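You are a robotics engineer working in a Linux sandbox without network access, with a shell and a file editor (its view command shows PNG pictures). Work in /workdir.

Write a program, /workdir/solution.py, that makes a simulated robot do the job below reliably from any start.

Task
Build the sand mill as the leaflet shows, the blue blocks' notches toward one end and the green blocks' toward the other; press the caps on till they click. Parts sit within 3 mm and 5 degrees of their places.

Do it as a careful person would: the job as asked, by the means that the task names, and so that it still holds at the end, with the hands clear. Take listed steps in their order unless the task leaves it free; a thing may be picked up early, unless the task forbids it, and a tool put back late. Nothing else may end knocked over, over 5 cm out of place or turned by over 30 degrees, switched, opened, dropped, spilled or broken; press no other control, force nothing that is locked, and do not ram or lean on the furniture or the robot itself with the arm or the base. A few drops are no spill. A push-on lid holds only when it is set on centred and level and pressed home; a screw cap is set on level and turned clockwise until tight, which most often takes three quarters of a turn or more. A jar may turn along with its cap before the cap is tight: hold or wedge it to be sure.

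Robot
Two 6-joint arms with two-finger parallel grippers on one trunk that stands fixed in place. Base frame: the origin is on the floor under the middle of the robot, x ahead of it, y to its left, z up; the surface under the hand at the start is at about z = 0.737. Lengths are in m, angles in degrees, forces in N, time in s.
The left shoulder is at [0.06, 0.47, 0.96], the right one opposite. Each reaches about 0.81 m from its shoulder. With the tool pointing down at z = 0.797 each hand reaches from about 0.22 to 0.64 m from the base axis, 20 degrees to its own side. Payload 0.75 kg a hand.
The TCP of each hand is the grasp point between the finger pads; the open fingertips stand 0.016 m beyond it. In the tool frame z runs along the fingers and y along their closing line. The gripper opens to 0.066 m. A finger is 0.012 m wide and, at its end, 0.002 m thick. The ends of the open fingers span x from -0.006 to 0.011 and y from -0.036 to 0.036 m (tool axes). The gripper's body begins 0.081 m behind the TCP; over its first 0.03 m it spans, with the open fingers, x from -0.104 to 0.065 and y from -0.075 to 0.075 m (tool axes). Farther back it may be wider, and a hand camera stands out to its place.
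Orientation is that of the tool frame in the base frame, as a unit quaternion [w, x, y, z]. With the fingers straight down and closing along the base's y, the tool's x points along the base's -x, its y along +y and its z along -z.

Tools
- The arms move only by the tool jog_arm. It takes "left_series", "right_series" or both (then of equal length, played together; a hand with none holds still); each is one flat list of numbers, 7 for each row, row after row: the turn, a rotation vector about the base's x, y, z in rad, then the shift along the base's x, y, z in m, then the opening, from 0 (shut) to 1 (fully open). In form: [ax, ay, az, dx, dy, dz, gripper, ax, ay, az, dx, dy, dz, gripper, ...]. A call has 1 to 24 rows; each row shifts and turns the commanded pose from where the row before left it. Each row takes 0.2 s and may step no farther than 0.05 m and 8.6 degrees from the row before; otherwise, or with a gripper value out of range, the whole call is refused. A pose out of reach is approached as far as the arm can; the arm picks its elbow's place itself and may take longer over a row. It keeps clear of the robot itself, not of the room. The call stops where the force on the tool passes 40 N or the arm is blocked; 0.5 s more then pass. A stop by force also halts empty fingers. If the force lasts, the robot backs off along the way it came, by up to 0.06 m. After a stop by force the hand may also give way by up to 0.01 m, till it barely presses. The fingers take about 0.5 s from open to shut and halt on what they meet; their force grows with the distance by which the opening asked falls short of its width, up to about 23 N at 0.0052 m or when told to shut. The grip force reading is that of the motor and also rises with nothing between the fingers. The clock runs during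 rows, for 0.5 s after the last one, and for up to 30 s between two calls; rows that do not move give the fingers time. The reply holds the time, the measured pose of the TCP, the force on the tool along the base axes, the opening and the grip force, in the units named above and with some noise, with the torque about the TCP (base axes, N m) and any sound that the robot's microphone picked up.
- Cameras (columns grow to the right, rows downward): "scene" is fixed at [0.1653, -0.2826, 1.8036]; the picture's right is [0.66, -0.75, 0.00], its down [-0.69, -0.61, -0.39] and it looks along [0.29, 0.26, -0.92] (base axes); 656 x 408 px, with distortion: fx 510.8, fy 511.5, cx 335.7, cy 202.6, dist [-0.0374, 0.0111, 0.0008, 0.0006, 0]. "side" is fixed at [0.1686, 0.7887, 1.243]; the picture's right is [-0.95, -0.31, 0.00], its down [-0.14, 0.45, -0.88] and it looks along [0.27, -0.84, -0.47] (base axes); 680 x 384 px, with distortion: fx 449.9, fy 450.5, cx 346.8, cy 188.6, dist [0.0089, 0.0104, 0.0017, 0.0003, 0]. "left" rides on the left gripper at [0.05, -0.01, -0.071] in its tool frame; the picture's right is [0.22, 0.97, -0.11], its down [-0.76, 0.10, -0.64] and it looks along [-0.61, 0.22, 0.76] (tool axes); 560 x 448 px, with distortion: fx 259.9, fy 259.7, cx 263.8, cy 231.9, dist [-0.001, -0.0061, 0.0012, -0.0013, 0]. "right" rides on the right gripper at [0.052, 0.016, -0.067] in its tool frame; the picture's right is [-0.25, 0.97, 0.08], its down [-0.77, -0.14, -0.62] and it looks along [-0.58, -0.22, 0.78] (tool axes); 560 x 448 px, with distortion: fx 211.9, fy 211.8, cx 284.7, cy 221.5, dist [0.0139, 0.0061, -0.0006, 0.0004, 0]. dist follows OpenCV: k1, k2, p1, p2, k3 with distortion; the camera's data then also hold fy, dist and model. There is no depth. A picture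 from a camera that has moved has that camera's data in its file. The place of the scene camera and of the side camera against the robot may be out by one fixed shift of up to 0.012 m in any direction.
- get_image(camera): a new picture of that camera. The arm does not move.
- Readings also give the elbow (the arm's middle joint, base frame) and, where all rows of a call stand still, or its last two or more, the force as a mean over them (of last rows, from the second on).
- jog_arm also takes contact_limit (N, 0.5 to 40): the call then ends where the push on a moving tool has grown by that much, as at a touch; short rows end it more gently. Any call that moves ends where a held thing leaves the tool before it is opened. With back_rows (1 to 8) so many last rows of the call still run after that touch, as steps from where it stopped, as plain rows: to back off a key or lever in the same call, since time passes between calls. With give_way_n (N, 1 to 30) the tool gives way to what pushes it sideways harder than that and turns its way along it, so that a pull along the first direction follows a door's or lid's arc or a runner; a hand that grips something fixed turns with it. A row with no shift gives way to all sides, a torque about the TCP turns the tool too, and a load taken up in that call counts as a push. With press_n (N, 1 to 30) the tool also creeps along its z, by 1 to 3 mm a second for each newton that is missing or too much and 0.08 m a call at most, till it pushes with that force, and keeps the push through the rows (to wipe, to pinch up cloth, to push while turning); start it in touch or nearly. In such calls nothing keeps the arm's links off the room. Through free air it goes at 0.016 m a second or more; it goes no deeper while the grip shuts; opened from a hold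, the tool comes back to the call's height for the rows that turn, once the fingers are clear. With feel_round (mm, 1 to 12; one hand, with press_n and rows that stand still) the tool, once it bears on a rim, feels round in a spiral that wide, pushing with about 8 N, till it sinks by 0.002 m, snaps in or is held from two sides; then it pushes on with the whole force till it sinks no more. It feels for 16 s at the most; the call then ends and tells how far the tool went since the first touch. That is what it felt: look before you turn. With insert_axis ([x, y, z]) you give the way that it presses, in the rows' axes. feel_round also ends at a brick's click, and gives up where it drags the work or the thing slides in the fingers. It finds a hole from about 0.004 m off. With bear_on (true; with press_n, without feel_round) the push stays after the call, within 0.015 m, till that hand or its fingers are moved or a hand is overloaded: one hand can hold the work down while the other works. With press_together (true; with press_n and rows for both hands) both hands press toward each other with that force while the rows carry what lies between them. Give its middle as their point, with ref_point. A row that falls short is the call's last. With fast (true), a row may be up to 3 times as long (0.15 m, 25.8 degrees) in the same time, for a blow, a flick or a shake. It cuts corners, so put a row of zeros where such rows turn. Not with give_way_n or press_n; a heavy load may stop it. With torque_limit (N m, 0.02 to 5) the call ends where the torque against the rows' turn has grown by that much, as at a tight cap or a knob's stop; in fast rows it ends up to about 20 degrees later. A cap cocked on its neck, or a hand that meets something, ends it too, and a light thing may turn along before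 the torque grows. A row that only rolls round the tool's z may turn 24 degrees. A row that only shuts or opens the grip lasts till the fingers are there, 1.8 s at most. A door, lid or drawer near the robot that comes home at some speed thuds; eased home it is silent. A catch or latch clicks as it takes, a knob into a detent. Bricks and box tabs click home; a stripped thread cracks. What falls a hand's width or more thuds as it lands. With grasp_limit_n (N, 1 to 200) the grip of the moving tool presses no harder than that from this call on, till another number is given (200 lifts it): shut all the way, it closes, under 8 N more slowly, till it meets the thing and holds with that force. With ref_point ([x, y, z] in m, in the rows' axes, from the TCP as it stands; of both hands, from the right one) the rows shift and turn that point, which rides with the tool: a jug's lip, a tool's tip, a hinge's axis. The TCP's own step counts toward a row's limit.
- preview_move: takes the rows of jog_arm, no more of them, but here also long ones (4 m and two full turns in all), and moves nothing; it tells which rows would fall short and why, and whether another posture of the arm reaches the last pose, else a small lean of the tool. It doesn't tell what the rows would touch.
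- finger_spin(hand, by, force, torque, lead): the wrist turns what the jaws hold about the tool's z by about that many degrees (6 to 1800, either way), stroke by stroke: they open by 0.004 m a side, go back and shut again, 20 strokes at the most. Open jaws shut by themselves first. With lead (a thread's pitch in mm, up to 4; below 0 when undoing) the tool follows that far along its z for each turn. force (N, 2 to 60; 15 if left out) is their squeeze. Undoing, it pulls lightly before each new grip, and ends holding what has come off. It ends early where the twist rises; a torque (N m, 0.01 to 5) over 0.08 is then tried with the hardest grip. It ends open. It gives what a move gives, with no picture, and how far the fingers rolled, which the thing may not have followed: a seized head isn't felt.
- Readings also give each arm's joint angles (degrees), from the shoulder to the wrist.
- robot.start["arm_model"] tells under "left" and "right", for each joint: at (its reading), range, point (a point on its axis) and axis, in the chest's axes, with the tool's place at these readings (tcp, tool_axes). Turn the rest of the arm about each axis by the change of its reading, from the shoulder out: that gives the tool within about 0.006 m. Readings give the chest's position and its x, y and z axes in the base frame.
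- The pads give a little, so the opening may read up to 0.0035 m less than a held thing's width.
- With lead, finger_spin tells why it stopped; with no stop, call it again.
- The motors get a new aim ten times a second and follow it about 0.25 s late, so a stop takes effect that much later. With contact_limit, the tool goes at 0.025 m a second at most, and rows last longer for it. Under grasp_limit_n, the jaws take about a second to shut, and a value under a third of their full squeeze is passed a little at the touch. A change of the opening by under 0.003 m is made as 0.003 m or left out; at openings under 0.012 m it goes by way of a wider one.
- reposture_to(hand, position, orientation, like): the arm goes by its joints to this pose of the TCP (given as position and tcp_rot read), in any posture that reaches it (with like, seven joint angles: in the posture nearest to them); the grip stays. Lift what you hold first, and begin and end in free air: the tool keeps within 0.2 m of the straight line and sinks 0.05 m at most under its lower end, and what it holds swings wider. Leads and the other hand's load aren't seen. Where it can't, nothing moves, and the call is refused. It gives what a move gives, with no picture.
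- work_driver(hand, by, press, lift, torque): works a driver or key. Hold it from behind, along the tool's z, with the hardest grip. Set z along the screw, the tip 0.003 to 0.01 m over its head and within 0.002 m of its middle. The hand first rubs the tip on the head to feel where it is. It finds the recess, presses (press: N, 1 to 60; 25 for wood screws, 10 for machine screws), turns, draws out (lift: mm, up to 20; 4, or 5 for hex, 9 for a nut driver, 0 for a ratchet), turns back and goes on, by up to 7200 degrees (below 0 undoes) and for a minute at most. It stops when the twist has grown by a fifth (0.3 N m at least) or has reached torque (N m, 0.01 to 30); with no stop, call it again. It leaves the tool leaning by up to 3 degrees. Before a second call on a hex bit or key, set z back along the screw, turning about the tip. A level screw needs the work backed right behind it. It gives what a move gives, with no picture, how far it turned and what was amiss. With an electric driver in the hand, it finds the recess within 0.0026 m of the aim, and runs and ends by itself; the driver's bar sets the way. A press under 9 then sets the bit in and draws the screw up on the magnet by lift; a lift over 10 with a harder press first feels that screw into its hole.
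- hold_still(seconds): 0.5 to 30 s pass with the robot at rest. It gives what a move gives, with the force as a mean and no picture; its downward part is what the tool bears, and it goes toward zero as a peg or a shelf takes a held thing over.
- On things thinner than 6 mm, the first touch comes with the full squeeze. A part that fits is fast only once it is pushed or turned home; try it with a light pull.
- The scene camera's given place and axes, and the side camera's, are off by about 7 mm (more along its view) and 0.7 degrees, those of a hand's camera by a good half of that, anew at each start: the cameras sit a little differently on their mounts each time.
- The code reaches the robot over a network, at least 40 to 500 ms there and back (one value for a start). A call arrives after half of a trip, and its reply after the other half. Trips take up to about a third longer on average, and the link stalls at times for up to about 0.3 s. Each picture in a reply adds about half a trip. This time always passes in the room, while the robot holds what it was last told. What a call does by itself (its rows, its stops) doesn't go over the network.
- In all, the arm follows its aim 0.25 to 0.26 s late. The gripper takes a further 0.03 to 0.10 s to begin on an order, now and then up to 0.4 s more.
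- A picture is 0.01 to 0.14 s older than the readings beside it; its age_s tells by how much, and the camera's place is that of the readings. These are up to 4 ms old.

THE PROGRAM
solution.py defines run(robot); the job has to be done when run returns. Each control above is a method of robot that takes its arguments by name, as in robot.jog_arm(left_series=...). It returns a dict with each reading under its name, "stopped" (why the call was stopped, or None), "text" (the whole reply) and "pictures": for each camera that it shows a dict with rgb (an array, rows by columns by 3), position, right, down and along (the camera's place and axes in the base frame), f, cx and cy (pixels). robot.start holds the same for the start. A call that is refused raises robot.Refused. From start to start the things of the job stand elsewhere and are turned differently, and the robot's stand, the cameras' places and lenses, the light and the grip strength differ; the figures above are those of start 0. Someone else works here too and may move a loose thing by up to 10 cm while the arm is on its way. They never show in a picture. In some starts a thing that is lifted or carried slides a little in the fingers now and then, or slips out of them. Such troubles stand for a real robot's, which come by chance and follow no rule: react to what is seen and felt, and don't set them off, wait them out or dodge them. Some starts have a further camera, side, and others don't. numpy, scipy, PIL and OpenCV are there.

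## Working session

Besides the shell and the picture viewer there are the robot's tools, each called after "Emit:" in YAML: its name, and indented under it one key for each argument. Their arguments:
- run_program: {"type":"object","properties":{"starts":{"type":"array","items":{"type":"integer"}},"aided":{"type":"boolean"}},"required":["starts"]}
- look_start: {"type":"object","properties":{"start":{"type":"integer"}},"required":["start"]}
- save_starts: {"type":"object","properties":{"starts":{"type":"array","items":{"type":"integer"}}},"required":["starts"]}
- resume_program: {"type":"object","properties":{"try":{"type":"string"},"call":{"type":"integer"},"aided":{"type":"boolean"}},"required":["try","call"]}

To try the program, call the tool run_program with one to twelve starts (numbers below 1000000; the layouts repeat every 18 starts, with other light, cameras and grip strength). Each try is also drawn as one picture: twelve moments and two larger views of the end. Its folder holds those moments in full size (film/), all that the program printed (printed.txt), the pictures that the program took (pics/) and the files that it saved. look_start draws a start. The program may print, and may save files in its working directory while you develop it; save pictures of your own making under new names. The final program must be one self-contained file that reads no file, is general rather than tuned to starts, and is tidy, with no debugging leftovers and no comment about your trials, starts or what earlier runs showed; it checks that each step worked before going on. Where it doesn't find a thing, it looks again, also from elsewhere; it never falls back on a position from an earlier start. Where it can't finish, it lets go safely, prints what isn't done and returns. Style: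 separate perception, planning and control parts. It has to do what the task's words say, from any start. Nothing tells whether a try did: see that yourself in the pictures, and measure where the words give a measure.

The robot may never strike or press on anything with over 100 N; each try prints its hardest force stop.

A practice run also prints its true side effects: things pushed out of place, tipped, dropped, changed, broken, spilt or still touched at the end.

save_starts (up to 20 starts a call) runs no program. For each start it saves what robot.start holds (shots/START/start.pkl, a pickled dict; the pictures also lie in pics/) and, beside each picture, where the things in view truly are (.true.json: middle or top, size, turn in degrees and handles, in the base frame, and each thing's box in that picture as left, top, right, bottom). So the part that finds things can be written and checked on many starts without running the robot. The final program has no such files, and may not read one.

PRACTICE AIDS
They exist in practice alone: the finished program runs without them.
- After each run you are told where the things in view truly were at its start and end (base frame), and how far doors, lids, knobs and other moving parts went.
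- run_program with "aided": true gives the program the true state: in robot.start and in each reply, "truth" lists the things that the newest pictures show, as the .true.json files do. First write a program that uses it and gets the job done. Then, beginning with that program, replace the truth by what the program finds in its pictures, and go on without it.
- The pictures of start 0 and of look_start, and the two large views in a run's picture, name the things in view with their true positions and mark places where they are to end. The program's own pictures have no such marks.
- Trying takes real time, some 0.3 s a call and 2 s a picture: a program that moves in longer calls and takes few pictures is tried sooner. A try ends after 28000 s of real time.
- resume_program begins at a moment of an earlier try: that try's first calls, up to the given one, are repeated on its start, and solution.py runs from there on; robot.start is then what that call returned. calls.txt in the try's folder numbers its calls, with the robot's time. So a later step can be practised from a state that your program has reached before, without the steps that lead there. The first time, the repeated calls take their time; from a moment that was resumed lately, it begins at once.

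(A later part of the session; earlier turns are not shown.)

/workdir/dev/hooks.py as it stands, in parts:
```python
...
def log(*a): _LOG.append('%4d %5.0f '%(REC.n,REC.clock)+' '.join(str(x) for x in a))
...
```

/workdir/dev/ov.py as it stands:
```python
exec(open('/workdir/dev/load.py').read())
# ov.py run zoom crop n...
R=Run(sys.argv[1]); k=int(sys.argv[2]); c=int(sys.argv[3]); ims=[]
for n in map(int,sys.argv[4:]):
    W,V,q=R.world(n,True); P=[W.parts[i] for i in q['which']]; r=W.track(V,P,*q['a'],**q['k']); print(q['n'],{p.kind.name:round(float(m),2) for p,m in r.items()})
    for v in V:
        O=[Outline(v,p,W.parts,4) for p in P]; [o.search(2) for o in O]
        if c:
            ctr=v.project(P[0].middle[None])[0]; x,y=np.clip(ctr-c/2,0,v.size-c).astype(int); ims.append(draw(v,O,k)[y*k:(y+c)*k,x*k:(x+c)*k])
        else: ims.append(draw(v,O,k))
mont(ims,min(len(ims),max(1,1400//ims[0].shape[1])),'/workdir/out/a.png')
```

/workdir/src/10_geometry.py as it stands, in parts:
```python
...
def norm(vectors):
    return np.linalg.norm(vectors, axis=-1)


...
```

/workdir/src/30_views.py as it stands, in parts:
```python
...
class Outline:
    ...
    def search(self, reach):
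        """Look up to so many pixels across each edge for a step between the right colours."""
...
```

```bash
cd /workdir; cat > dev/sum.py <<'E'
import sys,re,glob
for r in sys.argv[1:]:
  for d in sorted(glob.glob('/workdir/runs/%03d_start%s'%(int(r.split('_')[0]),r.split('_')[1] if '_' in r else '*'))):
    out=[]
    for l in open(d+'/log.txt'):
        w=l.split()
        if 'TRANSFER' in l:
            m=re.search(r'TRANSFER (.*) (left|right) (seat|table).*tilt (\d+)',l); out.append(' %s:%s%s%s%s'%(w[0],'*'*(m[3]=='table'),m[1][:3],m[2][0].upper(),m[4]))
        elif w[2:3]==['align']: out.append("'")
        elif 'snap' in l: snap=1; out.append('+')
        elif w[2:3]==['bear'] and out[-1]=='+': out.append(w[3])
        elif 'SETBACK' in l:
            t=' !%s'%' '.join(w[3:])[:50]
            if t!=out[-1]: out+=[' @'+w[0],t]
        elif 'heard' in l: out.append(' <%s>'%re.search(r"heard: ([^']*)",l)[1])
        elif w[2:3]==['found']: out.append(' {'+' '.join(w[3:5])+'}')
        elif w[2:3] in(['push_home'],['set_aside'],['lay_down'],['Traceback']): out.append(' '+w[2].upper())
    print(d.split('/')[-1],''.join(out))
E
python3 dev/sum.py 17; grep -B8 -A6 SETBACK runs/017_start15/log.txt | cut -c1-200; grep -B6 -A1 SETBACK runs/017_start8/log.txt | cut -c1-200;  grep -m1 -B14 -A7 SETBACK runs/017_start4/log.txt | cut -c1-200
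```

```text
017_start15  52:bluL30' 91:bluR29'' 142:redR9' 172:greR29' 209:greL15' 244:yelR13' 271:briR0 @274 !the bridge isn't where it was {True 0} 290:briR0' 319:capR14'+18 361:capL50''+18 407:capL14' 445:capR14 PUSH_HOME'+18 467:capL14'+12 507:hopR15'
017_start3  52:*bluL0 70:bluL56' 106:bluR29' 147:redR5' 175:greL30' 214:*greL30 231:greL30' 267:yelR2' 299:briR14' 335:capR15'+12 370:capL49 @375 !the cap isn't where it was {True 0} 393:capL44''+12 440:capL29'+18 476:capL14'+12 519:hopR15'
017_start4  53:*basL45 71:*basL45 86:*basR45 105:bluL29'' 172:*bluL0 190:bluL30 @198 !left arm: the part slipped out of the fingers {True 2} 215:*greL0 @236 !no way to fit the blue block
017_start8  52:*basR45 66:*basR45 83:bluL47' 123:bluL48'' 174:redR5' 205:greL47' 244:greL30' 278:yelR4' 308:briR14' 338:capL49'+12 382:capL15 @384 !a move was refused: row 5 steps farther than a row TRACEBACK
 264 401 see rl yel 0.89 d[0.1 0.3 -0.1 -0.3 -0. 0.1] e[-6.3 1.8 -0.7] bas 0.94 d[-0. -0.1 -0. ] e[-6.4 0.6 0.5]-0.5 slack[0.2 0.7 -0.7]
 265 403 glide z898 miss [-0.1 0. 0.1 -0.3 -0.6 -1.1] F [7.4 11.6 -1.9]
 265 403 release
 266 404 grip 47.1 -> 47.1
 269 406 see rl yel 0.83 d[0.2 0.1 -0.4] e[-5.7 1.3 -1. ] bas 0.94 d[0. 0. 0.1] e[-6.4 0.7 0.5]-0.5 slack[0.2 0.8 -0.7]
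 271 406 TRANSFER bridge right seat cost 1.6 from [428.9 -341.3] to [355.6 -80.3] spot [22. 0. 29.] tilt 0 lean 0
 271 406 seize
 274 416 see r bri 0.07 d[0.1 1.8 -0.6] e[-21.3 56.2 0. ]-2.4 slack[-0.2 0.1 -0.1]
 274 416 !!SETBACK the bridge isn't where it was
 274 416 back_out
 274 416 release
 275 417 grip 25.0 -> 25.1
 278 419 FIND bridge
 290 448 found True 0 [449.2 -414.7 759.1] e[-7.8 1.3 0.1]0.1 TRUE [([0.457, -0.416, 0.759], -37.0, 0)]
 290 448 TRANSFER bridge right seat cost 1.6 from [449.2 -414.7] to [355.6 -80.3] spot [22. 0. 29.] tilt 0 lean 0
 377 669 bear 12 moved [-0.1 -0.1 -0.2 0.2 -0.4 -1.3] F [0.9 0.2 10.3]
 378 671 bear 0 moved [0.1 -0. -0.1 0. 0. 0.1] F [0.3 -2.2 1.2]
 378 671 release
 379 672 grip 31.6 -> 31.6
 382 674 TRANSFER cap left seat cost 3.6 from [626. 285.2] to [313.1 -12.1] spot [0. 0. 9.5] tilt 15 lean 0
 382 674 seize
 384 684 !!SETBACK a move was refused: row 5 steps farther than a row can; nothing moved
 384 684 back_out
 196 290 insert
 197 290 see l blu 0.47 d[0.5 0.1 0.2 -0.1 -0.5 0.6] e[-1.8 5.8 -1.3]0.6 slack[0. 0. 0.]
 197 290 see l blu 0.46 d[-0.9 3.6 0.7 7. 0. 3.2] e[-1.9 5. 2.9]0.7 slack[0. 0. 0.]
 197 290 see l blu 0.59 d[1.2 -3.1 -1.1 -6.7 -0.5 0.7] e[-2.4 5.8 -6.8]1.0 slack[0. 0. 0.]
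 197 290 see l blu 0.14 d[-0.5 0.3 0.5 2.3 0.3 0.3] e[-2.1 6.9 18.3]0.6 slack[0. 0. 0.]
 197 290 see l blu 0.41 d[0.1 2.4 -0.4 -4.6 -0.5 0.6] e[-2.9 -0.8 -16.7]1.1 slack[0. 0. 0.]
 197 290 see l blu 0.10 d[0.5 0.6 -0. 0.7 -0.3 -0.1] e[-2.3 5.7 31.9]1.4 slack[0. 0. 0.]
 197 290 see l blu 0.46 d[-0.5 3.4 -0.3 -3.6 -0.6 1.1] e[-4.5 -11.3 -25.6]1.6 slack[0. 0. 0.]
 197 290 see l blu 0.07 d[-0. 1.5 0.2 -1.5 0.1 -0.4] e[-3.7 -0.3 48.2]1.1 slack[0. 0. 0.]
 197 290 see l blu 0.15 d[-0.9 0.5 -0.3 -3.9 -1. -1.2] e[-7.2 -28.7 -28. ]2.3 slack[0. 0. 0.]
 197 290 see l blu 0.11 d[0.1 2.2 0.3 -0.8 0.4 -1.8] e[-6.4 -14. 60.3]2.1 slack[0. 0. 0.]
 197 290 see l blu 0.16 d[-1.2 -0.9 0.1 -2.6 -1.7 -1.2] e[-9.7 -46.5 -27.8]5.9 slack[0. 0. 0.]
 197 290 carry_over
 198 293 ## ['stopped in row 6 (left hand): the held thing left the tool; the commanded pose is now the measured one']
 198 293 !!SETBACK left arm: the part slipped out of the fingers
 198 293 back_out
 198 293 release
 199 294 grip 32.5 -> 32.0
 202 296 FIND blue block
 215 330 found True 2 [399.7 111.7 753.4] e[-1.3 6.7 -0.6]0.3 TRUE [([0.426, -0.052, 0.784], 98.0, 0), ([0.401, 0.105, 0.754], -102.0, 90)]
 215 330 TRANSFER green block left table cost 1.6 from [456.2 174.2] to [370. 340.] spot [0. 0. 62.] tilt 0 lean 0
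 215 330 seize
```

```bash
cd /workdir && export OMP_NUM_THREADS=1 OPENBLAS_NUM_THREADS=1; python3 - <<'E'
import pickle,numpy as np
np.set_printoptions(suppress=True,precision=1)
s,l,b=pickle.load(open('/workdir/runs/017_start8/rec.pkl','rb'))
r=np.array(l[-1][1]['left_series']).reshape(-1,7); print(np.degrees(np.linalg.norm(r[:,:3],axis=1)),np.linalg.norm(r[:,3:6],axis=1)*1000)
E
awk '$1>=407 && $1<=467' runs/017_start15/log.txt | cut -c1-150 | grep -v "settle\|grip"; awk '$1>=53 && $1<=105' runs/017_start4/log.txt | cut -c1-150 | grep -v "settle\|seize\|release"; python3 dev/ov.py 17_4 2 0 197
```

```text
[0.5 3.8 3.8 3.8 6.6 4.4 4.1 3.9 3.6 3.3 3.1 2.8 2.6 2.4 2.2 2.  1.8 1.7
 1.6 1.5 0. ] [ 3.8 37.1 37.  36.9 50.5 37.2 36.9 36.7 36.5 36.3 36.  35.8 35.6 35.5
 35.4 35.3 35.3 35.3 35.4 35.6  0. ]
 407 599 TRANSFER cap left seat cost 8.1 from [562.4 185.2] to [393.4 -42.9] spot [0. 0. 9.5] tilt 14 lean 0
 407 599 seize
 411 611 see l cap 0.77 d[0. -0.2 -0.8] e[-4.8 -1.6 -0.2] slack[0. 0.1 0.1]
 412 613 glide z760 miss [-0.1 0.3 0.4 0.3 -0.3 0.8] F [-9.8 4.9 3.3]
 413 613 see l cap 0.89 d[-0. -0.6 0.3] e[-5.4 -1.3 -0.2] slack[0.1 0. 1. ]
 415 617 glide z795 miss [-0.1 0.2 -0.1 -1.1 -0.5 -1. ] F [-0.1 -0.1 -4.9]
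 415 617 insert
 416 617 see l cap 0.58 d[0. -0. -0. -0.6 0.1 2.5] e[-5.2 -0.8 -3.1] slack[0. 0. 0.7]
 416 617 see l cap 0.82 d[-0. -0. -0. 1.9 -0.2 -1. ] e[-3.9 -0.5 1.2] slack[0. 0. 0.7]
 416 617 carry_over
 422 635 see lr cap 0.83 d[0. 0. 0. -0.1 -0. -0.1] e[-6.1 0.4 1.1] slack[-0.2 0.5 -0.4]
 424 635 see lr cap 0.86 d[-0. 0. -0. 0.5 -0.1 -0.6] e[-5.9 -0.2 0.8] bas 0.88 d[0.3 -0.4 0.4] e[-5.6 0.1 0.6]-0.0 bri 0.97 d[0. -0. 0.3 -0.4 0.4 0.1]
 425 637 glide z937 miss [-0.1 0.2 -0.2 -1.8 -1.6 0.8] F [1.1 -0.9 4. ]
 425 637 align
 429 639 see lr cap 0.85 d[-0. 0. -0. -0.6 0.4 0.8] e[-6.1 0.9 0.3] bas 0.87 d[-0.1 -0.1 0.1] e[-5.7 0.2 0.6]-0.1 bri 0.97 d[-0. 0. -0.1 -0.1 0.1 -0.1
 430 642 glide z925 miss [0.2 0.1 -0. -0.1 -1.1 -1.8] F [2.4 -1.6 5.7]
 432 642 see lr cap 0.89 d[-0. -0. -0. 0. -0.2 0.3] e[-6. 0.5 -1. ] bas 0.90 d[0.1 -0.2 -0.2] e[-5.9 0.1 0.6]-0.0 bri 0.98 d[-0. -0. 0.1 -0.2 -0.2 -0.
 432 642 press
 433 644 bear 6 moved [-0.1 -0. 0.1 0.4 -0.1 -1.2] F [-3.4 2.8 5.4]
 434 645 bear 12 moved [-0.1 -0.1 0.1 0.4 -0.3 -1.5] F [4.9 -3.9 11.6]
 435 646 bear 18 moved [-0.1 -0. 0.1 0.4 -0.2 -1.5] F [-2.6 2.9 11. ]
 436 648 bear 24 moved [-0. -0.1 0. 0.6 -0.3 -1.7] F [-0.1 -2.4 19. ]
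 437 649 bear 30 moved [-0. -0.1 0. 0.7 -0.3 -1.6] F [-3.5 4.6 21.7]
 438 651 bear 36 moved [-0. -0.1 0. 0.8 -0.4 -1.7] F [2.6 -3.2 29.9]
 439 652 bear 0 moved [-0. -0. -0. -0.5 -0.1 0.7] F [5.2 -4. 3.2]
 439 652 release
 443 656 see lr cap 0.94 d[0.3 -0.7 -0.2] e[-6.4 -0.3 -0.1] bas 0.90 d[-0.1 0. -0.1] e[-5.8 -0. 0.6]-0.1 bri 0.98 d[-0. 0. -0.1 0. -0.1 -0. ] e[-5.8 1
 445 656 TRANSFER cap right seat cost 1.6 from [392.6 -42.5] to [392.6 -42.5] spot [0. 0. 9.5] tilt 14 lean 0
 445 656 push_home
 446 662 carry_over
 450 672 see rl cap 0.95 d[0. 0. 0.1 -0.1 -0.1 0.1] e[-6.5 -0.7 -1.7] bas 0.90 d[0.1 -0.1 -0.1] e[-5.9 -0.2 0.6]-0.0 bri 0.94 d[0. 0. 0.1 -0. -0.2 0.1
 451 674 glide z950 miss [-0. 0.2 0.2 -0.5 -0.8 0.1] F [0.1 1. 2.7]
 451 674 align
 459 680 see rl cap 0.95 d[-0. -0. -0.1 0.2 0. -0.1] e[-6.3 -0.6 -1.7] bas 0.88 d[-0.1 0.2 0.1] e[-5.7 -0.1 0.6]-0.1 bri 0.94 d[-0. -0. -0.1 0.2 0.1 -
 460 682 glide z944 miss [-0.3 -0.1 0.1 0.7 -1. -2.2] F [8.3 10.7 2.4]
 460 682 press
 461 684 bear 6 moved [-0.1 0.1 0. -0.2 -0.2 -0.5] F [-6.1 -7. 4.7]
 462 685 bear 12 moved [-0. 0. -0. 0.1 0.1 -0.9] F [1.1 1.5 11.9]
 463 687 ## ['heard: snap']
 463 687 bear 18 moved [-0.1 0.1 -0. -0.1 -0.4 -1.9] F [0.8 0.9 13.1]
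 464 688 bear 0 moved [-0.1 0.1 0. -0. -0. 0.3] F [-0.1 -1. 0.8]
 465 690 glide z969 miss [0. -0. 0. -0.5 -0.9 -0.2] F [-0.2 0.8 -4.1]
 467 690 TRANSFER cap left seat cost 5.5 from [218.6 303.9] to [326.9 -35.5] spot [0. 0. 9.5] tilt 14 lean 0
 467 690 seize
  53 86 TRANSFER base left table cost 6.3 from [509.2 -51.1] to [395. -50.] spot [46. -36. 45.] tilt 45 lean 0
  55 123 see l bas 0.96 d[-0.1 -0.5 1.2] e[0.7 8.1 -1.4]1.0 slack[0. -0.1 0.6]
  56 125 glide z832 miss [-0. -0.2 -0.1 -1.7 -0.1 -1.8] F [-5.8 5.5 3.3]
  57 125 see l bas 0.90 d[0. 0.2 -0.3] e[0.9 7.9 -1.4]1.0 slack[0. -0.1 0.8]
  58 127 glide z795 miss [0.2 0.1 -0.2 1.8 -0.2 -2.6] F [-7.9 6.3 4.4]
  59 127 see l bas 0.68 d[-0. -0. -0.5] e[0.9 7.4 -1.4]1.0 slack[0. 0. 1.1]
  62 130 grip 0.0 -> 8.5
  66 136 see lss bas 0.76 d[20.6 16.1 -11.3] e[0.2 5.6 -1.4]-0.7 slack[0.2 0.5 0.4]
  67 138 grip 23.2 -> 23.5
  69 139 see l bas 0.79 d[1.2 0.1 -2.7] e[0.3 2.9 -1.4]0.5 slack[0.1 0.6 0.6]
  71 139 TRANSFER base left table cost 2.2 from [416.2 -61.1] to [395. -50.] spot [46. -36. 45.] tilt 45 lean 0
  73 143 see l bas 0.79 d[0.2 1.2 -1.2] e[1.5 1.7 -1.4]0.7 slack[-0.1 0.1 0.6]
  74 145 glide z795 miss [0.5 0.1 -0. 1.3 0.7 -1.6] F [-8.8 7.9 3.8]
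  75 145 see l bas 0.87 d[-0.3 -0.1 0.8] e[1.3 2.5 -1.4]0.4 slack[-0.1 0. 0.7]
  77 148 grip 0.0 -> 8.5
  81 151 see lss bas 0.87 d[14.6 13.2 -5.5] e[-0.1 4.8 -1.4]0.5 slack[0.3 1. 0.5]
  82 153 grip 23.2 -> 23.7
  84 155 see l bas 0.81 d[0.7 0.8 1.8] e[0.8 6.6 -1.4]1.2 slack[0.2 0.5 0.6]
  86 155 TRANSFER base right table cost 1.5 from [410.8 -52.4] to [395. -50.] spot [-46. 36. 45.] tilt 45 lean 0
  91 170 see r bas 0.75 d[-0.4 -0.1 1. ] e[0.7 7.6 -1.3]0.8 slack[0. -0.1 -0.3]
  92 171 glide z823 miss [0.2 -0. 0.1 -1.3 -0. -0.6] F [-6.9 -4.3 2.7]
  93 171 see r bas 0.82 d[0.1 0.1 -0. ] e[0.8 7.6 -1.4]0.9 slack[-0. -0.1 0.1]
  94 173 glide z795 miss [0. 0.3 0. -1. 0.1 -0.7] F [-5.1 -4.5 3.6]
  95 173 see r bas 0.84 d[0.2 -0.5 0.5] e[0.3 8.2 -1.4]1.1 slack[0. -0.1 0.3]
  96 175 grip 0.0 -> 8.5
 100 178 see rss bas 0.87 d[7. -5.9 0.5] e[1.3 5. -1.4]1.0 slack[-0.1 0.7 0.3]
 101 180 grip 23.2 -> 23.7
 103 182 see r bas 0.80 d[-0.1 -0.1 -0.6] e[1.1 4.5 -1.4]0.9 slack[-0. 0.6 0.4]
 105 182 TRANSFER blue block left seat cost 7.7 from [615.9 282.6] to [427. -47.3] spot [48. 0. 44.] tilt 29 lean 0
197 {'blue block': 0.53}
```

View /workdir/out/a.png

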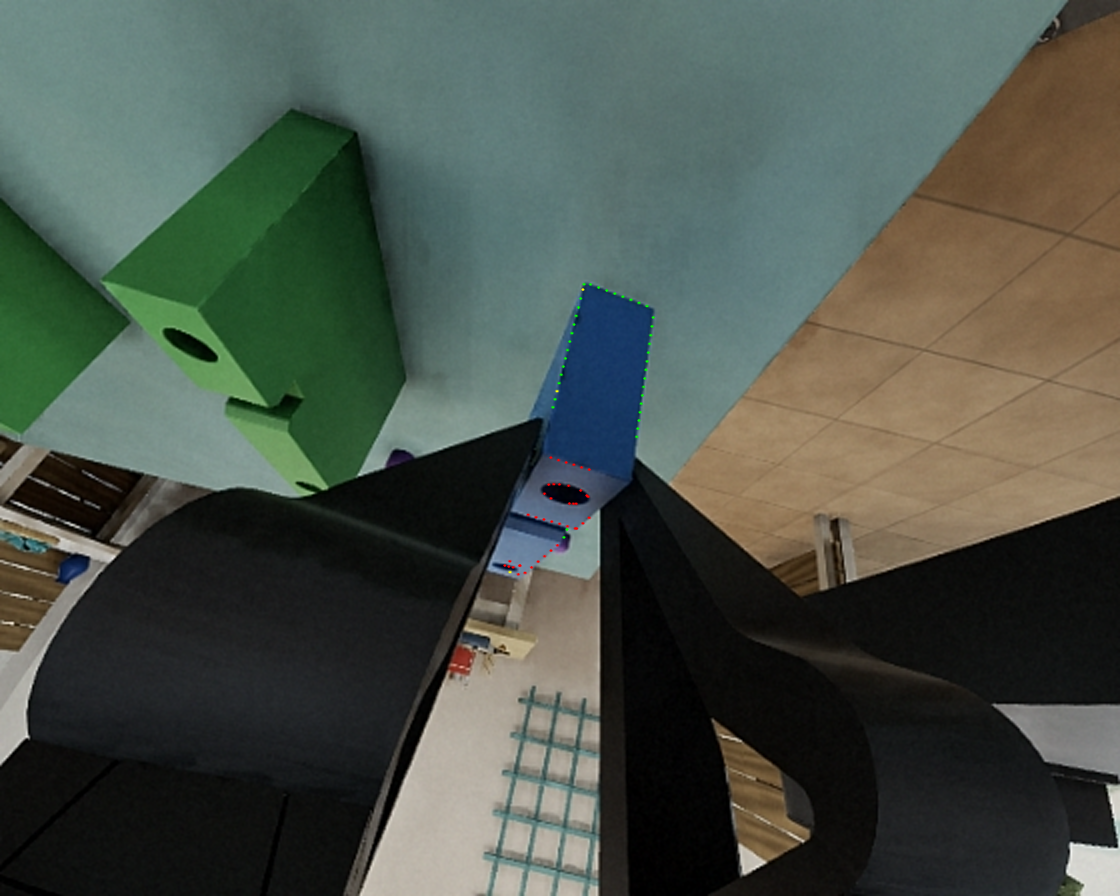

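```bash
cd /workdir && wc -l src/* dev/* && cat src/10_geometry* src/20_shapes* src/22_kinds*
```

```text
   224 src/10_geometry.py
   106 src/20_shapes.py
   157 src/22_kinds.py
    56 src/25_colours.py
   272 src/30_views.py
   115 src/40_kinematics.py
   431 src/45_world.py
   386 src/50_planning.py
    46 src/55_planner.py
   115 src/60_control.py
   150 src/70_crew.py
   277 src/75_handling.py
    41 src/80_job.py
    38 dev/armerr.py
    44 dev/armerr2.py
    36 dev/boot.py
     7 dev/build.py
    18 dev/cam.py
    27 dev/col2.py
    23 dev/col3.py
    28 dev/colours.py
    31 dev/common.py
    15 dev/ed.py
    31 dev/exp_cam.py
    41 dev/exp_fric.py
    42 dev/exp_fric2.py
    22 dev/exp_survey.py
    20 dev/fit_base.py
    42 dev/fit_fingers.py
    21 dev/fit_hand.py
    42 dev/fit_parts.py
    24 dev/fit_parts2.py
    37 dev/fit_parts3.py
    19 dev/fp0.py
    16 dev/fric.py
    90 dev/hooks.py
    49 dev/kin0.py
    22 dev/lib0.py
    39 dev/load.py
     9 dev/mkworld.py
    12 dev/mont.py
    11 dev/ov.py
     4 dev/par.sh
    51 dev/pshapes.py
     2 dev/show.py
    18 dev/sum.py
    21 dev/svy.py
    10 dev/t_cap.py
    19 dev/t_col.py
     6 dev/t_far.py
    11 dev/t_miss.py
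    17 dev/t_notch.py
    42 dev/t_plan.py
    16 dev/t_red.py
    21 dev/t_reg.py
    11 dev/t_reg2.py
    31 dev/t_survey.py
    12 dev/t_tint.py
    13 dev/tw.py
  3537 total
import contextlib
import copy
import functools
import itertools
import re

import cv2
import numpy as np
from scipy import ndimage
from scipy.spatial import ConvexHull
from scipy.spatial.transform import Rotation

MM = 0.001
DEG = np.pi / 180
UP = np.array([0.0, 0.0, 1.0])
HANDS = ("left", "right")
TABLE_LEVEL = 0.737    # roughly; the survey measures it


# =====================================================================================
# Geometry: poses are 4 x 4 matrices; a twist is a turn and a shift in the base's axes
# =====================================================================================

def pose(rotation=None, position=(0.0, 0.0, 0.0)):
    rotation = np.eye(3) if rotation is None else np.asarray(rotation)
    position = np.asarray(position, float)
    result = np.zeros(np.broadcast_shapes(rotation.shape[:-2], position.shape[:-1]) + (4, 4))
    result[..., :3, :3], result[..., :3, 3], result[..., 3, 3] = rotation, position, 1.0
    return result


def turn(axis, angle):
    """Rotation matrices about the x (0), y (1) or z (2) axis."""
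    angle = np.asarray(angle, float)
    i, j = (axis + 1) % 3, (axis + 2) % 3
    result = np.zeros(angle.shape + (3, 3))
    result[..., axis, axis] = 1.0
    result[..., i, i] = result[..., j, j] = np.cos(angle)
    result[..., j, i] = np.sin(angle)
    result[..., i, j] = -np.sin(angle)
    return result


def inverse(frame):
    back = np.swapaxes(frame[..., :3, :3], -1, -2)
    return pose(back, -np.einsum("...ij,...j->...i", back, frame[..., :3, 3]))


def carry(frame, points):
    """Points given in a frame (or a stack of frames), in the frame's parent."""
    return points @ np.swapaxes(frame[..., :3, :3], -1, -2) + frame[..., None, :3, 3]


def shifted(frame, offset):
    return pose(frame[..., :3, :3], frame[..., :3, 3] + offset)


def twisted(frame, twist):
    return pose(Rotation.from_rotvec(twist[..., :3]).as_matrix() @ frame[..., :3, :3],
                frame[..., :3, 3] + twist[..., 3:])


def twist_between(start, end):
    relative = end[..., :3, :3] @ np.swapaxes(start[..., :3, :3], -1, -2)
    return np.concatenate([Rotation.from_matrix(relative).as_rotvec(),
                           end[..., :3, 3] - start[..., :3, 3]], axis=-1)


def norm(vectors):
    return np.linalg.norm(vectors, axis=-1)


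def unit(vectors):
    return vectors / np.maximum(norm(vectors)[..., None], 1e-12)


def heading(frame):
    return np.arctan2(frame[..., 1, 0], frame[..., 0, 0])


def wrap(angle, period=2 * np.pi):
    return (angle + period / 2) % period - period / 2


class Solid:
    """A convex piece of one paint, given by its corners in mm."""

    def __init__(self, corners, paint):
        points = np.asarray(corners, float) * MM
        hull = ConvexHull(points)
        self.paint = paint
        self.corners = points[hull.vertices]
        self.planes = hull.equations[np.unique(hull.equations.round(6), axis=0, return_index=True)[1]]
        self.low, self.high = points.min(0), points.max(0)
        self.centre = (self.low + self.high) / 2
        self.radius = norm(points - self.centre).max()
        facet, side = np.nonzero(hull.neighbors > np.arange(len(hull.simplices))[:, None])
        normals = hull.equations[np.stack([facet, hull.neighbors[facet, side]], 1), :3]
        ends = np.stack([hull.simplices[facet, (side + k) % 3] for k in (1, 2)], 1)
        bent = np.sum(normals[:, 0] * normals[:, 1], 1) < 0.99999
        self.edges, self.edge_normals = points[ends[bent]], normals[bent]

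    def hit(self, origin, rays):
        """Where unit rays enter the solid: their indices, distances and the faces' normals."""
        to_centre = self.centre - origin
        near = np.nonzero(to_centre @ to_centre - (rays @ to_centre) ** 2 < self.radius ** 2)[0]
        slope = rays[near] @ self.planes[:, :3].T
        slope[slope == 0] = 1e-12
        crossing = -(self.planes[:, :3] @ origin + self.planes[:, 3]) / slope
        entries = np.where(slope < 0, crossing, -np.inf)
        entry = entries.max(1)
        met = (entry > 0) & (entry < np.where(slope > 0, crossing, np.inf).min(1))
        return near[met], entry[met], self.planes[entries[met].argmax(1), :3]


def box(xs, ys, zs, paint):
    return Solid(list(itertools.product(xs, ys, zs)), paint)


def prism(outline, ys, paint):
    return Solid([(x, y, z) for x, z in outline for y in ys], paint)


def lathe(profile, paint, at=(0, 0, 0), axis=2, sides=24):
    """A turned piece from (radius, height) pairs."""
    angles = np.arange(sides) * 2 * np.pi / sides
    points = np.array([(r * np.cos(a), r * np.sin(a), h) for r, h in profile for a in angles])
    return Solid(np.roll(points, axis - 2, axis=1) + at, paint)


class Shape:
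    """Solids that make up one rigid thing."""

    CELL = 2 * MM
    RANGE = 50 * MM

    def __init__(self, solids, spacing=7 * MM):
        self.solids, self.spacing = solids, spacing
        self.corners = np.vstack([solid.corners for solid in solids])
        self.low, self.high = self.corners.min(0), self.corners.max(0)
        self.centre = (self.low + self.high) / 2
        self.outline = np.array(list(itertools.product(*zip(self.low, self.high))))

    def field(self):
        """A grid of the distances to the surface, negative inside, good up to RANGE."""
        ticks = [np.arange(low - self.RANGE, high + self.RANGE + self.CELL, self.CELL, dtype=np.float32)
                 for low, high in zip(self.low, self.high)]
        x, y, z = axes = np.meshgrid(*ticks, indexing="ij", sparse=True)
        field = np.full([len(tick) for tick in ticks], self.RANGE, np.float32)
        for solid in self.solids:
            beyond = np.sqrt(sum(np.maximum(np.maximum(low - axis, axis - high), 0) ** 2
                                 for axis, low, high in zip(axes, solid.low.tolist(), solid.high.tolist())))
            faces = functools.reduce(np.maximum, (a * x + b * y + (c * z + d) for a, b, c, d in solid.planes.tolist()))
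            field = np.minimum(field, np.where(faces > 0, np.maximum(faces, beyond), faces))
        return field

    def distance(self, points):
        cells = np.moveaxis((points - (self.low - self.RANGE)) / self.CELL, -1, 0)
        result = self.field.take(np.ravel_multi_index((cells + 0.5).astype(int), self.field.shape, mode="clip"))
        close = abs(result) < 6 * self.CELL
        result[close] = ndimage.map_coordinates(self.field, cells[:, close], order=1)
        return result

    def skin(self):
        """Points spread over the surface, corners and edges first."""
        edges = np.vstack([solid.edges for solid in self.solids])
        faces = np.argwhere(abs(self.field) <= self.CELL / 2) * self.CELL + self.low - self.RANGE
        points = np.vstack([self.corners, np.linspace(edges[:, 0], edges[:, 1], 30).reshape(-1, 3), faces])
        points = points[self.distance(points) > -self.CELL]
        return points[np.unique(np.floor(points / self.spacing), axis=0, return_index=True)[1]]


class Numbers:
    """Numbers that a fit may change."""

    def __init__(self, *values):
        self.values = np.array(values, float)
        self.freedom = len(values)

    def nudge(self, step):
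        self.values = self.values + step


class Posed:
    """Something with a pose that a fit may change."""

    freedom = 6

    def __init__(self, frame):
        self.frame = frame

    def nudge(self, step):
        self.frame = twisted(self.frame, step)


class Body(Posed):
    """A shape at a pose, in a size that it may share with others."""

    def __init__(self, shape, frame, size=Numbers(1.0)):
        super().__init__(frame)
        self.shape, self.size = shape, size

    @property
    def scale(self):
        return self.size.values[0]

    @property
    def middle(self):
        return self.place(self.shape.centre[None])[..., 0, :]

    def place(self, points):
        return carry(self.frame, points * self.scale)

    def distance(self, points):
        return self.scale * self.shape.distance((points - self.frame[:3, 3]) @ (self.frame[:3, :3] / self.scale))

    def rough_distance(self, points):
        local = (points - self.frame[:3, 3]) @ self.frame[:3, :3]
        return norm(local - local.clip(self.shape.low * self.scale, self.shape.high * self.scale))

    def at(self, frame):
        return Body(self.shape, frame, self.size)


# =====================================================================================
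# Models: the parts of the kit at their nominal size, and the robot's hand (mm)
# =====================================================================================

BLUE, GREEN, PURPLE, RED, YELLOW, ORANGE, WHITE, WOOD, BROWN, BLACK, HOLE, TABLE, OTHER = range(13)
SIGNS = (-1, 1)
POST_X, POST_Y, POST_TOP = 46, 36, 191.5
PLATE_TOP, BLUE_HEIGHT, GREEN_HEIGHT, BRIDGE_HEIGHT = 16, 52, 78, 36
NOTCH_X, NOTCH_DEPTH, AXLE_RADIUS, SPIGOT = 16, 12, 4, 10
REST_SLOTS = (-45.3, 50.8)
POSTS = [(a * POST_X, b * POST_Y) for a in SIGNS for b in SIGNS]


def hole(x, y, height):
    return lathe([(5.6, -0.02), (5.6, height + 0.02)], HOLE, (x, y, 0))


def base_shape():
    post = [(5, PLATE_TOP), (5, POST_TOP - 2.5), (3.6, POST_TOP)]
    return Shape([box((-100, 100), (-65, 65), (0, PLATE_TOP), WOOD)]
                 + [lathe(post, WOOD, (x, y, 0), sides=16) for x, y in POSTS], 10 * MM)


def block_shape(height, paint):
    solids = [box((NOTCH_X - 4.6, NOTCH_X + 4.6), (-10, 10), (0, height - NOTCH_DEPTH), paint)]
    for sign in SIGNS:
        end, wall, mouth = sign * 62.5, NOTCH_X + sign * 4.6, NOTCH_X + sign * 7.6
        solids.append(prism([(end, 0), (end, height), (mouth, height), (wall, height - 3), (wall, 0)], (-10, 10), paint))
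        solids.append(hole(sign * POST_X, 0, height))
    return Shape(solids)


def wheel_shape(radius, paint):
    solids = [lathe([(radius - 2, -14), (radius - 2, 14)], OTHER, axis=1)]
    for sign in SIGNS:
        solids += [lathe([(radius, sign * 14), (radius, sign * 18)], paint, axis=1, sides=48),
                   lathe([(9.2, sign * 18), (5.2, sign * 25)], WOOD, axis=1, sides=16),
                   lathe([(AXLE_RADIUS, sign * 25), (AXLE_RADIUS, sign * 48)], WOOD, axis=1, sides=16)]
    return Shape(solids)


def bridge_shape():
    solids = [hole(x, y, BRIDGE_HEIGHT) for x, y in POSTS]
    for sign in SIGNS:
        solids += [box((-62.5, 62.5), (sign * 26, sign * 46), (0, BRIDGE_HEIGHT), WHITE),
                   box((sign * 16, sign * 28), (-26, 26), (BRIDGE_HEIGHT - 10, BRIDGE_HEIGHT), WHITE)]
    return Shape(solids)


def hopper_shape():
    solids = [box((-14, 14), (-24, 24), (0, SPIGOT), ORANGE)]
    rims = [(x - 4 * inner, 27.5 - 3 * inner, z) for x, z in ((21, SPIGOT), (48, 56.3)) for inner in (0, 1)]
    for sign in SIGNS:
        solids += [Solid([(either * x, sign * y, z) for x, y, z in rims for either in SIGNS], ORANGE),
                   Solid([(sign * x, either * y, z) for x, y, z in rims for either in SIGNS], ORANGE)]
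    return Shape(solids)


def cap_shape():
    return Shape([lathe([(9, 0), (9, 12.5), (7, 16.3), (3.5, 18.2)], PURPLE)], 5 * MM)


def rest_shape():
    solids = [box((-90, 90), (-46, 46), (0, 8), BROWN)]
    for x, sign in itertools.product(REST_SLOTS, SIGNS):
        ys = (sign * 30, sign * 42)
        solids += [box((x - 16, x - 4.6), ys, (8, 58), BROWN), box((x - 4.6, x + 4.6), ys, (8, 48), BROWN),
                   box((x + 4.6, x + 16), ys, (8, 58), BROWN)]
    return Shape(solids)


def finger_shape(sign):
    """In the tool's frame, when shut."""
    def piece(outline, outer, paint):
        return Solid([(x, sign * y, z) for x, z in outline for y in (0.1 * (15 - z), outer(z))], paint)

    return Shape([
        piece([(7.8, 16.05), (-1.9, 16.05), (18.3, -36), (-20.8, -36)], lambda z: 2.47 + 0.433 * (15 - z), BLACK),
        piece([(18, -36), (26, -46), (26, -54), (17, -81), (-22, -81), (-28, -52), (-21, -36)],
              lambda z: 24.6 if z > -40 else 28, OTHER)], 5 * MM)


def camera_shape(side):
    """A hand's camera on its stalk, in the tool's frame."""
    ball = 8.5 * unit(np.array([corner for corner in itertools.product((-1, 0, 1), repeat=3) if any(corner)]))
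    return Shape([Solid(np.vstack([ball + (53.5, -16 * side, -76), ball + (22, -3 * side, -98)]), OTHER)], 5 * MM)


WORK_SPACE = Shape([box((-135, 135), (-80, 80), (0, 20), OTHER)])
TOWER = Shape([box((-62.5, 62.5), (-48, 48), (0, POST_TOP), OTHER)])
ROOM = Shape([lathe([(50, -35), (50, 35)], OTHER)])
FINGERS = [finger_shape(sign) for sign in SIGNS]
PALM = Shape([
    Solid([(a * x, b * y, z) for x, y, z in ((19, 75, -81), (22, 75, -103), (24, 25, -81), (31, 25, -103))
           for a in SIGNS for b in SIGNS], OTHER),
    prism([(-93, -96), (-105, -116), (-66, -138), (-54, -116)], (-23, 23), OTHER),
    box((-66, -20), (-16, 16), (-132, -113), OTHER),
    box((-32, 32), (-32, 32), (-220, -103), OTHER)], 9 * MM)
CAMERAS = {side: camera_shape(side) for side in SIGNS}
FOREARM = Shape([box((-28, 28), (-34, 34), (-30, 320), OTHER)], 25 * MM)
UPPER_ARM = Shape([prism([(-30, 0), (30, 0), (-30, 320), (80, 320)], (-36, 36), OTHER)], 40 * MM)
FULL_OPENING = 66 * MM
FINGERTIP = np.array([(7.8, 0, 16), (-1.9, 0, 16)]) * MM
PINCH = np.array([3, 0, 10]) * MM


# =====================================================================================
# Models: how each kind of part may stand, be held and be seated
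# =====================================================================================

class Grasp:
    """The fingers pinch a spot (mm) across the part's y, or across a bearing from that.

    The tool is pitched from straight down toward x. It may come leaning sideways; the part then tips into line with it.
    In a snug grasp a finger goes into a notch.
    """

    def __init__(self, spot, width, pitch, flipped, bearing=0, lean=0, cost=0.0, snug=False):
        self.spot, self.width, self.lean, self.snug = np.array(spot) * MM, width * MM, lean * DEG, snug
        self.axes = turn(2, bearing * DEG)
        self.rotation = turn(1, (180 - pitch) * DEG) @ turn(2, np.pi * flipped)
        self.cost = cost + (pitch / 70) ** 2 + abs(lean) / 4

    def tool(self, scale, coming=False):
        """The tool's pose in the part's frame."""
        rotation = self.axes @ turn(0, self.lean * coming) @ self.rotation
        return pose(rotation, self.spot * scale - rotation @ PINCH)

    def opening(self, scale):
        return min(self.width * scale + (6 if self.snug else 14 + 20 * abs(self.lean)) * MM, FULL_OPENING)

    def as_held(self, hold, scale):
        """The grasp as it has turned out, with the part at this pose of the tool's frame."""
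        actual, tool = copy.copy(self), inverse(hold)
        actual.axes, actual.rotation, actual.spot = np.eye(3), tool[:3, :3], carry(tool, PINCH[None])[0] / scale
        return actual


def fan(spot, width, pitches, **details):
    return [Grasp(spot, width, pitch, flipped, **details) for pitch in pitches for flipped in (0, 1)]


def block_grasps(height):
    """Across the thickness; a block that lies flat is taken between its notch and its end."""
    grasps = []
    for depth, shallow in ((16, 0.0), (8, 0.8)):
        grasps += fan((0, 0, height - depth), 20, (-45, -30, -15, 0, 15, 30, 45), cost=shallow)
        for sign, x in itertools.product(SIGNS, (32, 48)):
            pitches = sign * np.array([0, 15, 30, 40, 48, 56, 65])
            grasps += fan((-sign * x, 0, height - depth), 20, pitches, cost=shallow + (x / 45) ** 2)
    for sign in SIGNS:
        grasps += fan((-sign * 45, 0, 14), 20, (sign * 135, sign * 150), cost=5.0)
    for (x, pitch), lean in itertools.product(((0, 0), (0, -25), (0, 25), (48, -40), (-48, 40)), (-40, -30, -15, 15, 30, 40)):
        grasps += fan((x, 0, height - 16), 20, (pitch,), lean=lean, cost=(x / 45) ** 2)
    for sign, (pitch, y, depth) in itertools.product(SIGNS, ((32, 2, 2.5), (45, 2, 2.5), (58, 3, 3), (70, 4, 3.5))):
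        grasps += fan((41.55, -sign * y, height - depth), 41.9, (sign * pitch,), bearing=90, cost=12.0, snug=True)
    return grasps


def bridge_grasps():
    grasps = fan((0, POST_Y, 22), 20, (-20, -10, 0, 10, 20))
    for sign in SIGNS:
        grasps += fan((-sign * 42, POST_Y, 22), 20, sign * np.array([0, 15, 30, 45, 60, 135, 150]), cost=1.0)
    return grasps + fan((22, 0, 29), 12, range(-60, 61, 15), bearing=90, cost=0.5)


def wheel_grasps(radius):
    return [Grasp((0, 0, radius), 36, pitch, 0) for pitch in range(-30, 31, 6)]


def hopper_grasps():
    return (fan((0, 0, 42), 55, range(-45, 46, 15)) + fan((0, 26, 42), 3, range(-45, 46, 15), cost=1.0)
            + fan((0, 0, 30), 55, (-130, -120, -110)) + fan((0, 14, 4), 28, (135, 150), bearing=-90))


def spins(axis, count):
    return pose(turn(axis, np.arange(count) * 2 * np.pi / count))


class Kind:
    """A kind of part. Symmetries map it onto itself.

    Stances are the ways it rests over the table's origin; from each, one grasp can turn it into an earlier one.
    """

    def __init__(self, name, shape, paint, count, symmetries, grasps, height=0, tumbles=()):
        self.name, self.shape, self.paint, self.count = name, shape, paint, count
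        self.symmetries, self.grasps = symmetries, grasps
        self.stances = [pose(None, height * MM * UP)]
        for axis, angle in tumbles:
            rotation = turn(axis, angle * DEG)
            self.stances.append(pose(rotation, -(shape.corners @ rotation[2]).min() * UP))

    def yaws(self, stance, step):
        """The different turns that the part can have in a stance, by steps of so many degrees."""
        upward = self.stances[stance][2, :3]
        repeats = np.sum(upward @ self.symmetries[:, :3, :3] @ upward > 0.9999)
        return np.arange(0, 360 / repeats, step) * DEG

    def coat(self):
        """Some points just under the surface where that has the part's own colour."""
        coloured = Shape([solid for solid in self.shape.solids if solid.paint == self.paint])
        points = np.argwhere(abs(coloured.field + 2 * MM) <= 1.01 * MM) * coloured.CELL + coloured.low - coloured.RANGE
        return np.random.default_rng(0).permutation(points)[:200]


WHEEL_SPINS = (spins(1, 72)[:, None] @ spins(2, 2)).reshape(-1, 4, 4)
BLOCK_TUMBLES = ((0, 90), (0, -90), (1, 90), (1, -90), (0, 180))
BASE = Kind("base", base_shape(), WOOD, 1, spins(2, 2), [
    grasp for x, y in POSTS for bearing in range(0, 360, 20)
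    for grasp in fan((x, y, 45), 10, (45, 60), bearing=bearing)])
BLUE_BLOCK = Kind("blue block", block_shape(BLUE_HEIGHT, BLUE), BLUE, 2, spins(2, 1),
                  block_grasps(BLUE_HEIGHT), tumbles=BLOCK_TUMBLES)
GREEN_BLOCK = Kind("green block", block_shape(GREEN_HEIGHT, GREEN), GREEN, 2, spins(2, 1),
                   block_grasps(GREEN_HEIGHT), tumbles=BLOCK_TUMBLES)
RED_WHEEL = Kind("red wheel", wheel_shape(40, RED), RED, 1, WHEEL_SPINS,
                 wheel_grasps(31), 52, ((0, 0), (0, 40)))
YELLOW_WHEEL = Kind("yellow wheel", wheel_shape(30, YELLOW), YELLOW, 1, WHEEL_SPINS,
                    wheel_grasps(21), 52, ((0, 0), (0, 41)))
BRIDGE = Kind("bridge", bridge_shape(), WHITE, 1, spins(2, 2), bridge_grasps(), tumbles=((0, 90), (1, 90), (0, 180)))
CAP = Kind("cap", cap_shape(), PURPLE, 4, spins(2, 36), fan((0, 0, 9.5), 18, (0, 15, 30, 40, 45, 50, 65, 135, 150)),
           tumbles=((1, 90), (0, 180)))
HOPPER = Kind("hopper", hopper_shape(), ORANGE, 1, spins(2, 2), hopper_grasps(), tumbles=((1, 60), (0, 180), (0, 90)))
WHEEL_REST = Kind("wheel rest", rest_shape(), BROWN, 1, spins(2, 1), [])
WHEELS, BLOCKS = (RED_WHEEL, YELLOW_WHEEL), (BLUE_BLOCK, GREEN_BLOCK)
KINDS = (BASE, BLUE_BLOCK, GREEN_BLOCK, BRIDGE, HOPPER, WHEEL_REST, RED_WHEEL, YELLOW_WHEEL, CAP)


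class Seat:
    """A part's place in the frame of the mill's base, and the height at which it first meets the mill (mm)."""

    def __init__(self, kind, position, entry, yaw=0):
        self.kind, self.position, self.yaw = kind, np.array(position) * MM, yaw * DEG
        self.travel = (entry - position[2]) * MM
        self.rise = (POST_TOP + (28 if kind in WHEELS else 18) - position[2]) * MM

    def pose(self, scale):
        return pose(turn(2, self.yaw), self.position * scale)


BLUE_TOP = PLATE_TOP + BLUE_HEIGHT
GREEN_TOP = BLUE_TOP + GREEN_HEIGHT
BRIDGE_TOP = GREEN_TOP + BRIDGE_HEIGHT
LEAFLET = (
    [Seat(BLUE_BLOCK, (0, sign * POST_Y, PLATE_TOP), POST_TOP) for sign in SIGNS]
    + [Seat(RED_WHEEL, (NOTCH_X, 0, BLUE_TOP - NOTCH_DEPTH + AXLE_RADIUS), BLUE_TOP + AXLE_RADIUS)]
    + [Seat(GREEN_BLOCK, (0, sign * POST_Y, BLUE_TOP), POST_TOP, 180) for sign in SIGNS]
    + [Seat(YELLOW_WHEEL, (-NOTCH_X, 0, GREEN_TOP - NOTCH_DEPTH + AXLE_RADIUS), GREEN_TOP + AXLE_RADIUS),
       Seat(BRIDGE, (0, 0, GREEN_TOP), POST_TOP)]
    + [Seat(CAP, (x, y, BRIDGE_TOP), POST_TOP) for x, y in POSTS]
    + [Seat(HOPPER, (0, 0, BRIDGE_TOP - SPIGOT), BRIDGE_TOP)])


class Part(Body):
    """A part is held, at its seat in the mill, in one of its stances on the table, or (stance None) lies anyhow."""

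    def __init__(self, kind, frame, size, stance=0):
        super().__init__(kind.shape, frame, size)
        self.kind, self.stance, self.seat = kind, stance, None
        self.fast = kind is not CAP    # a cap is fast only once it has clicked
```

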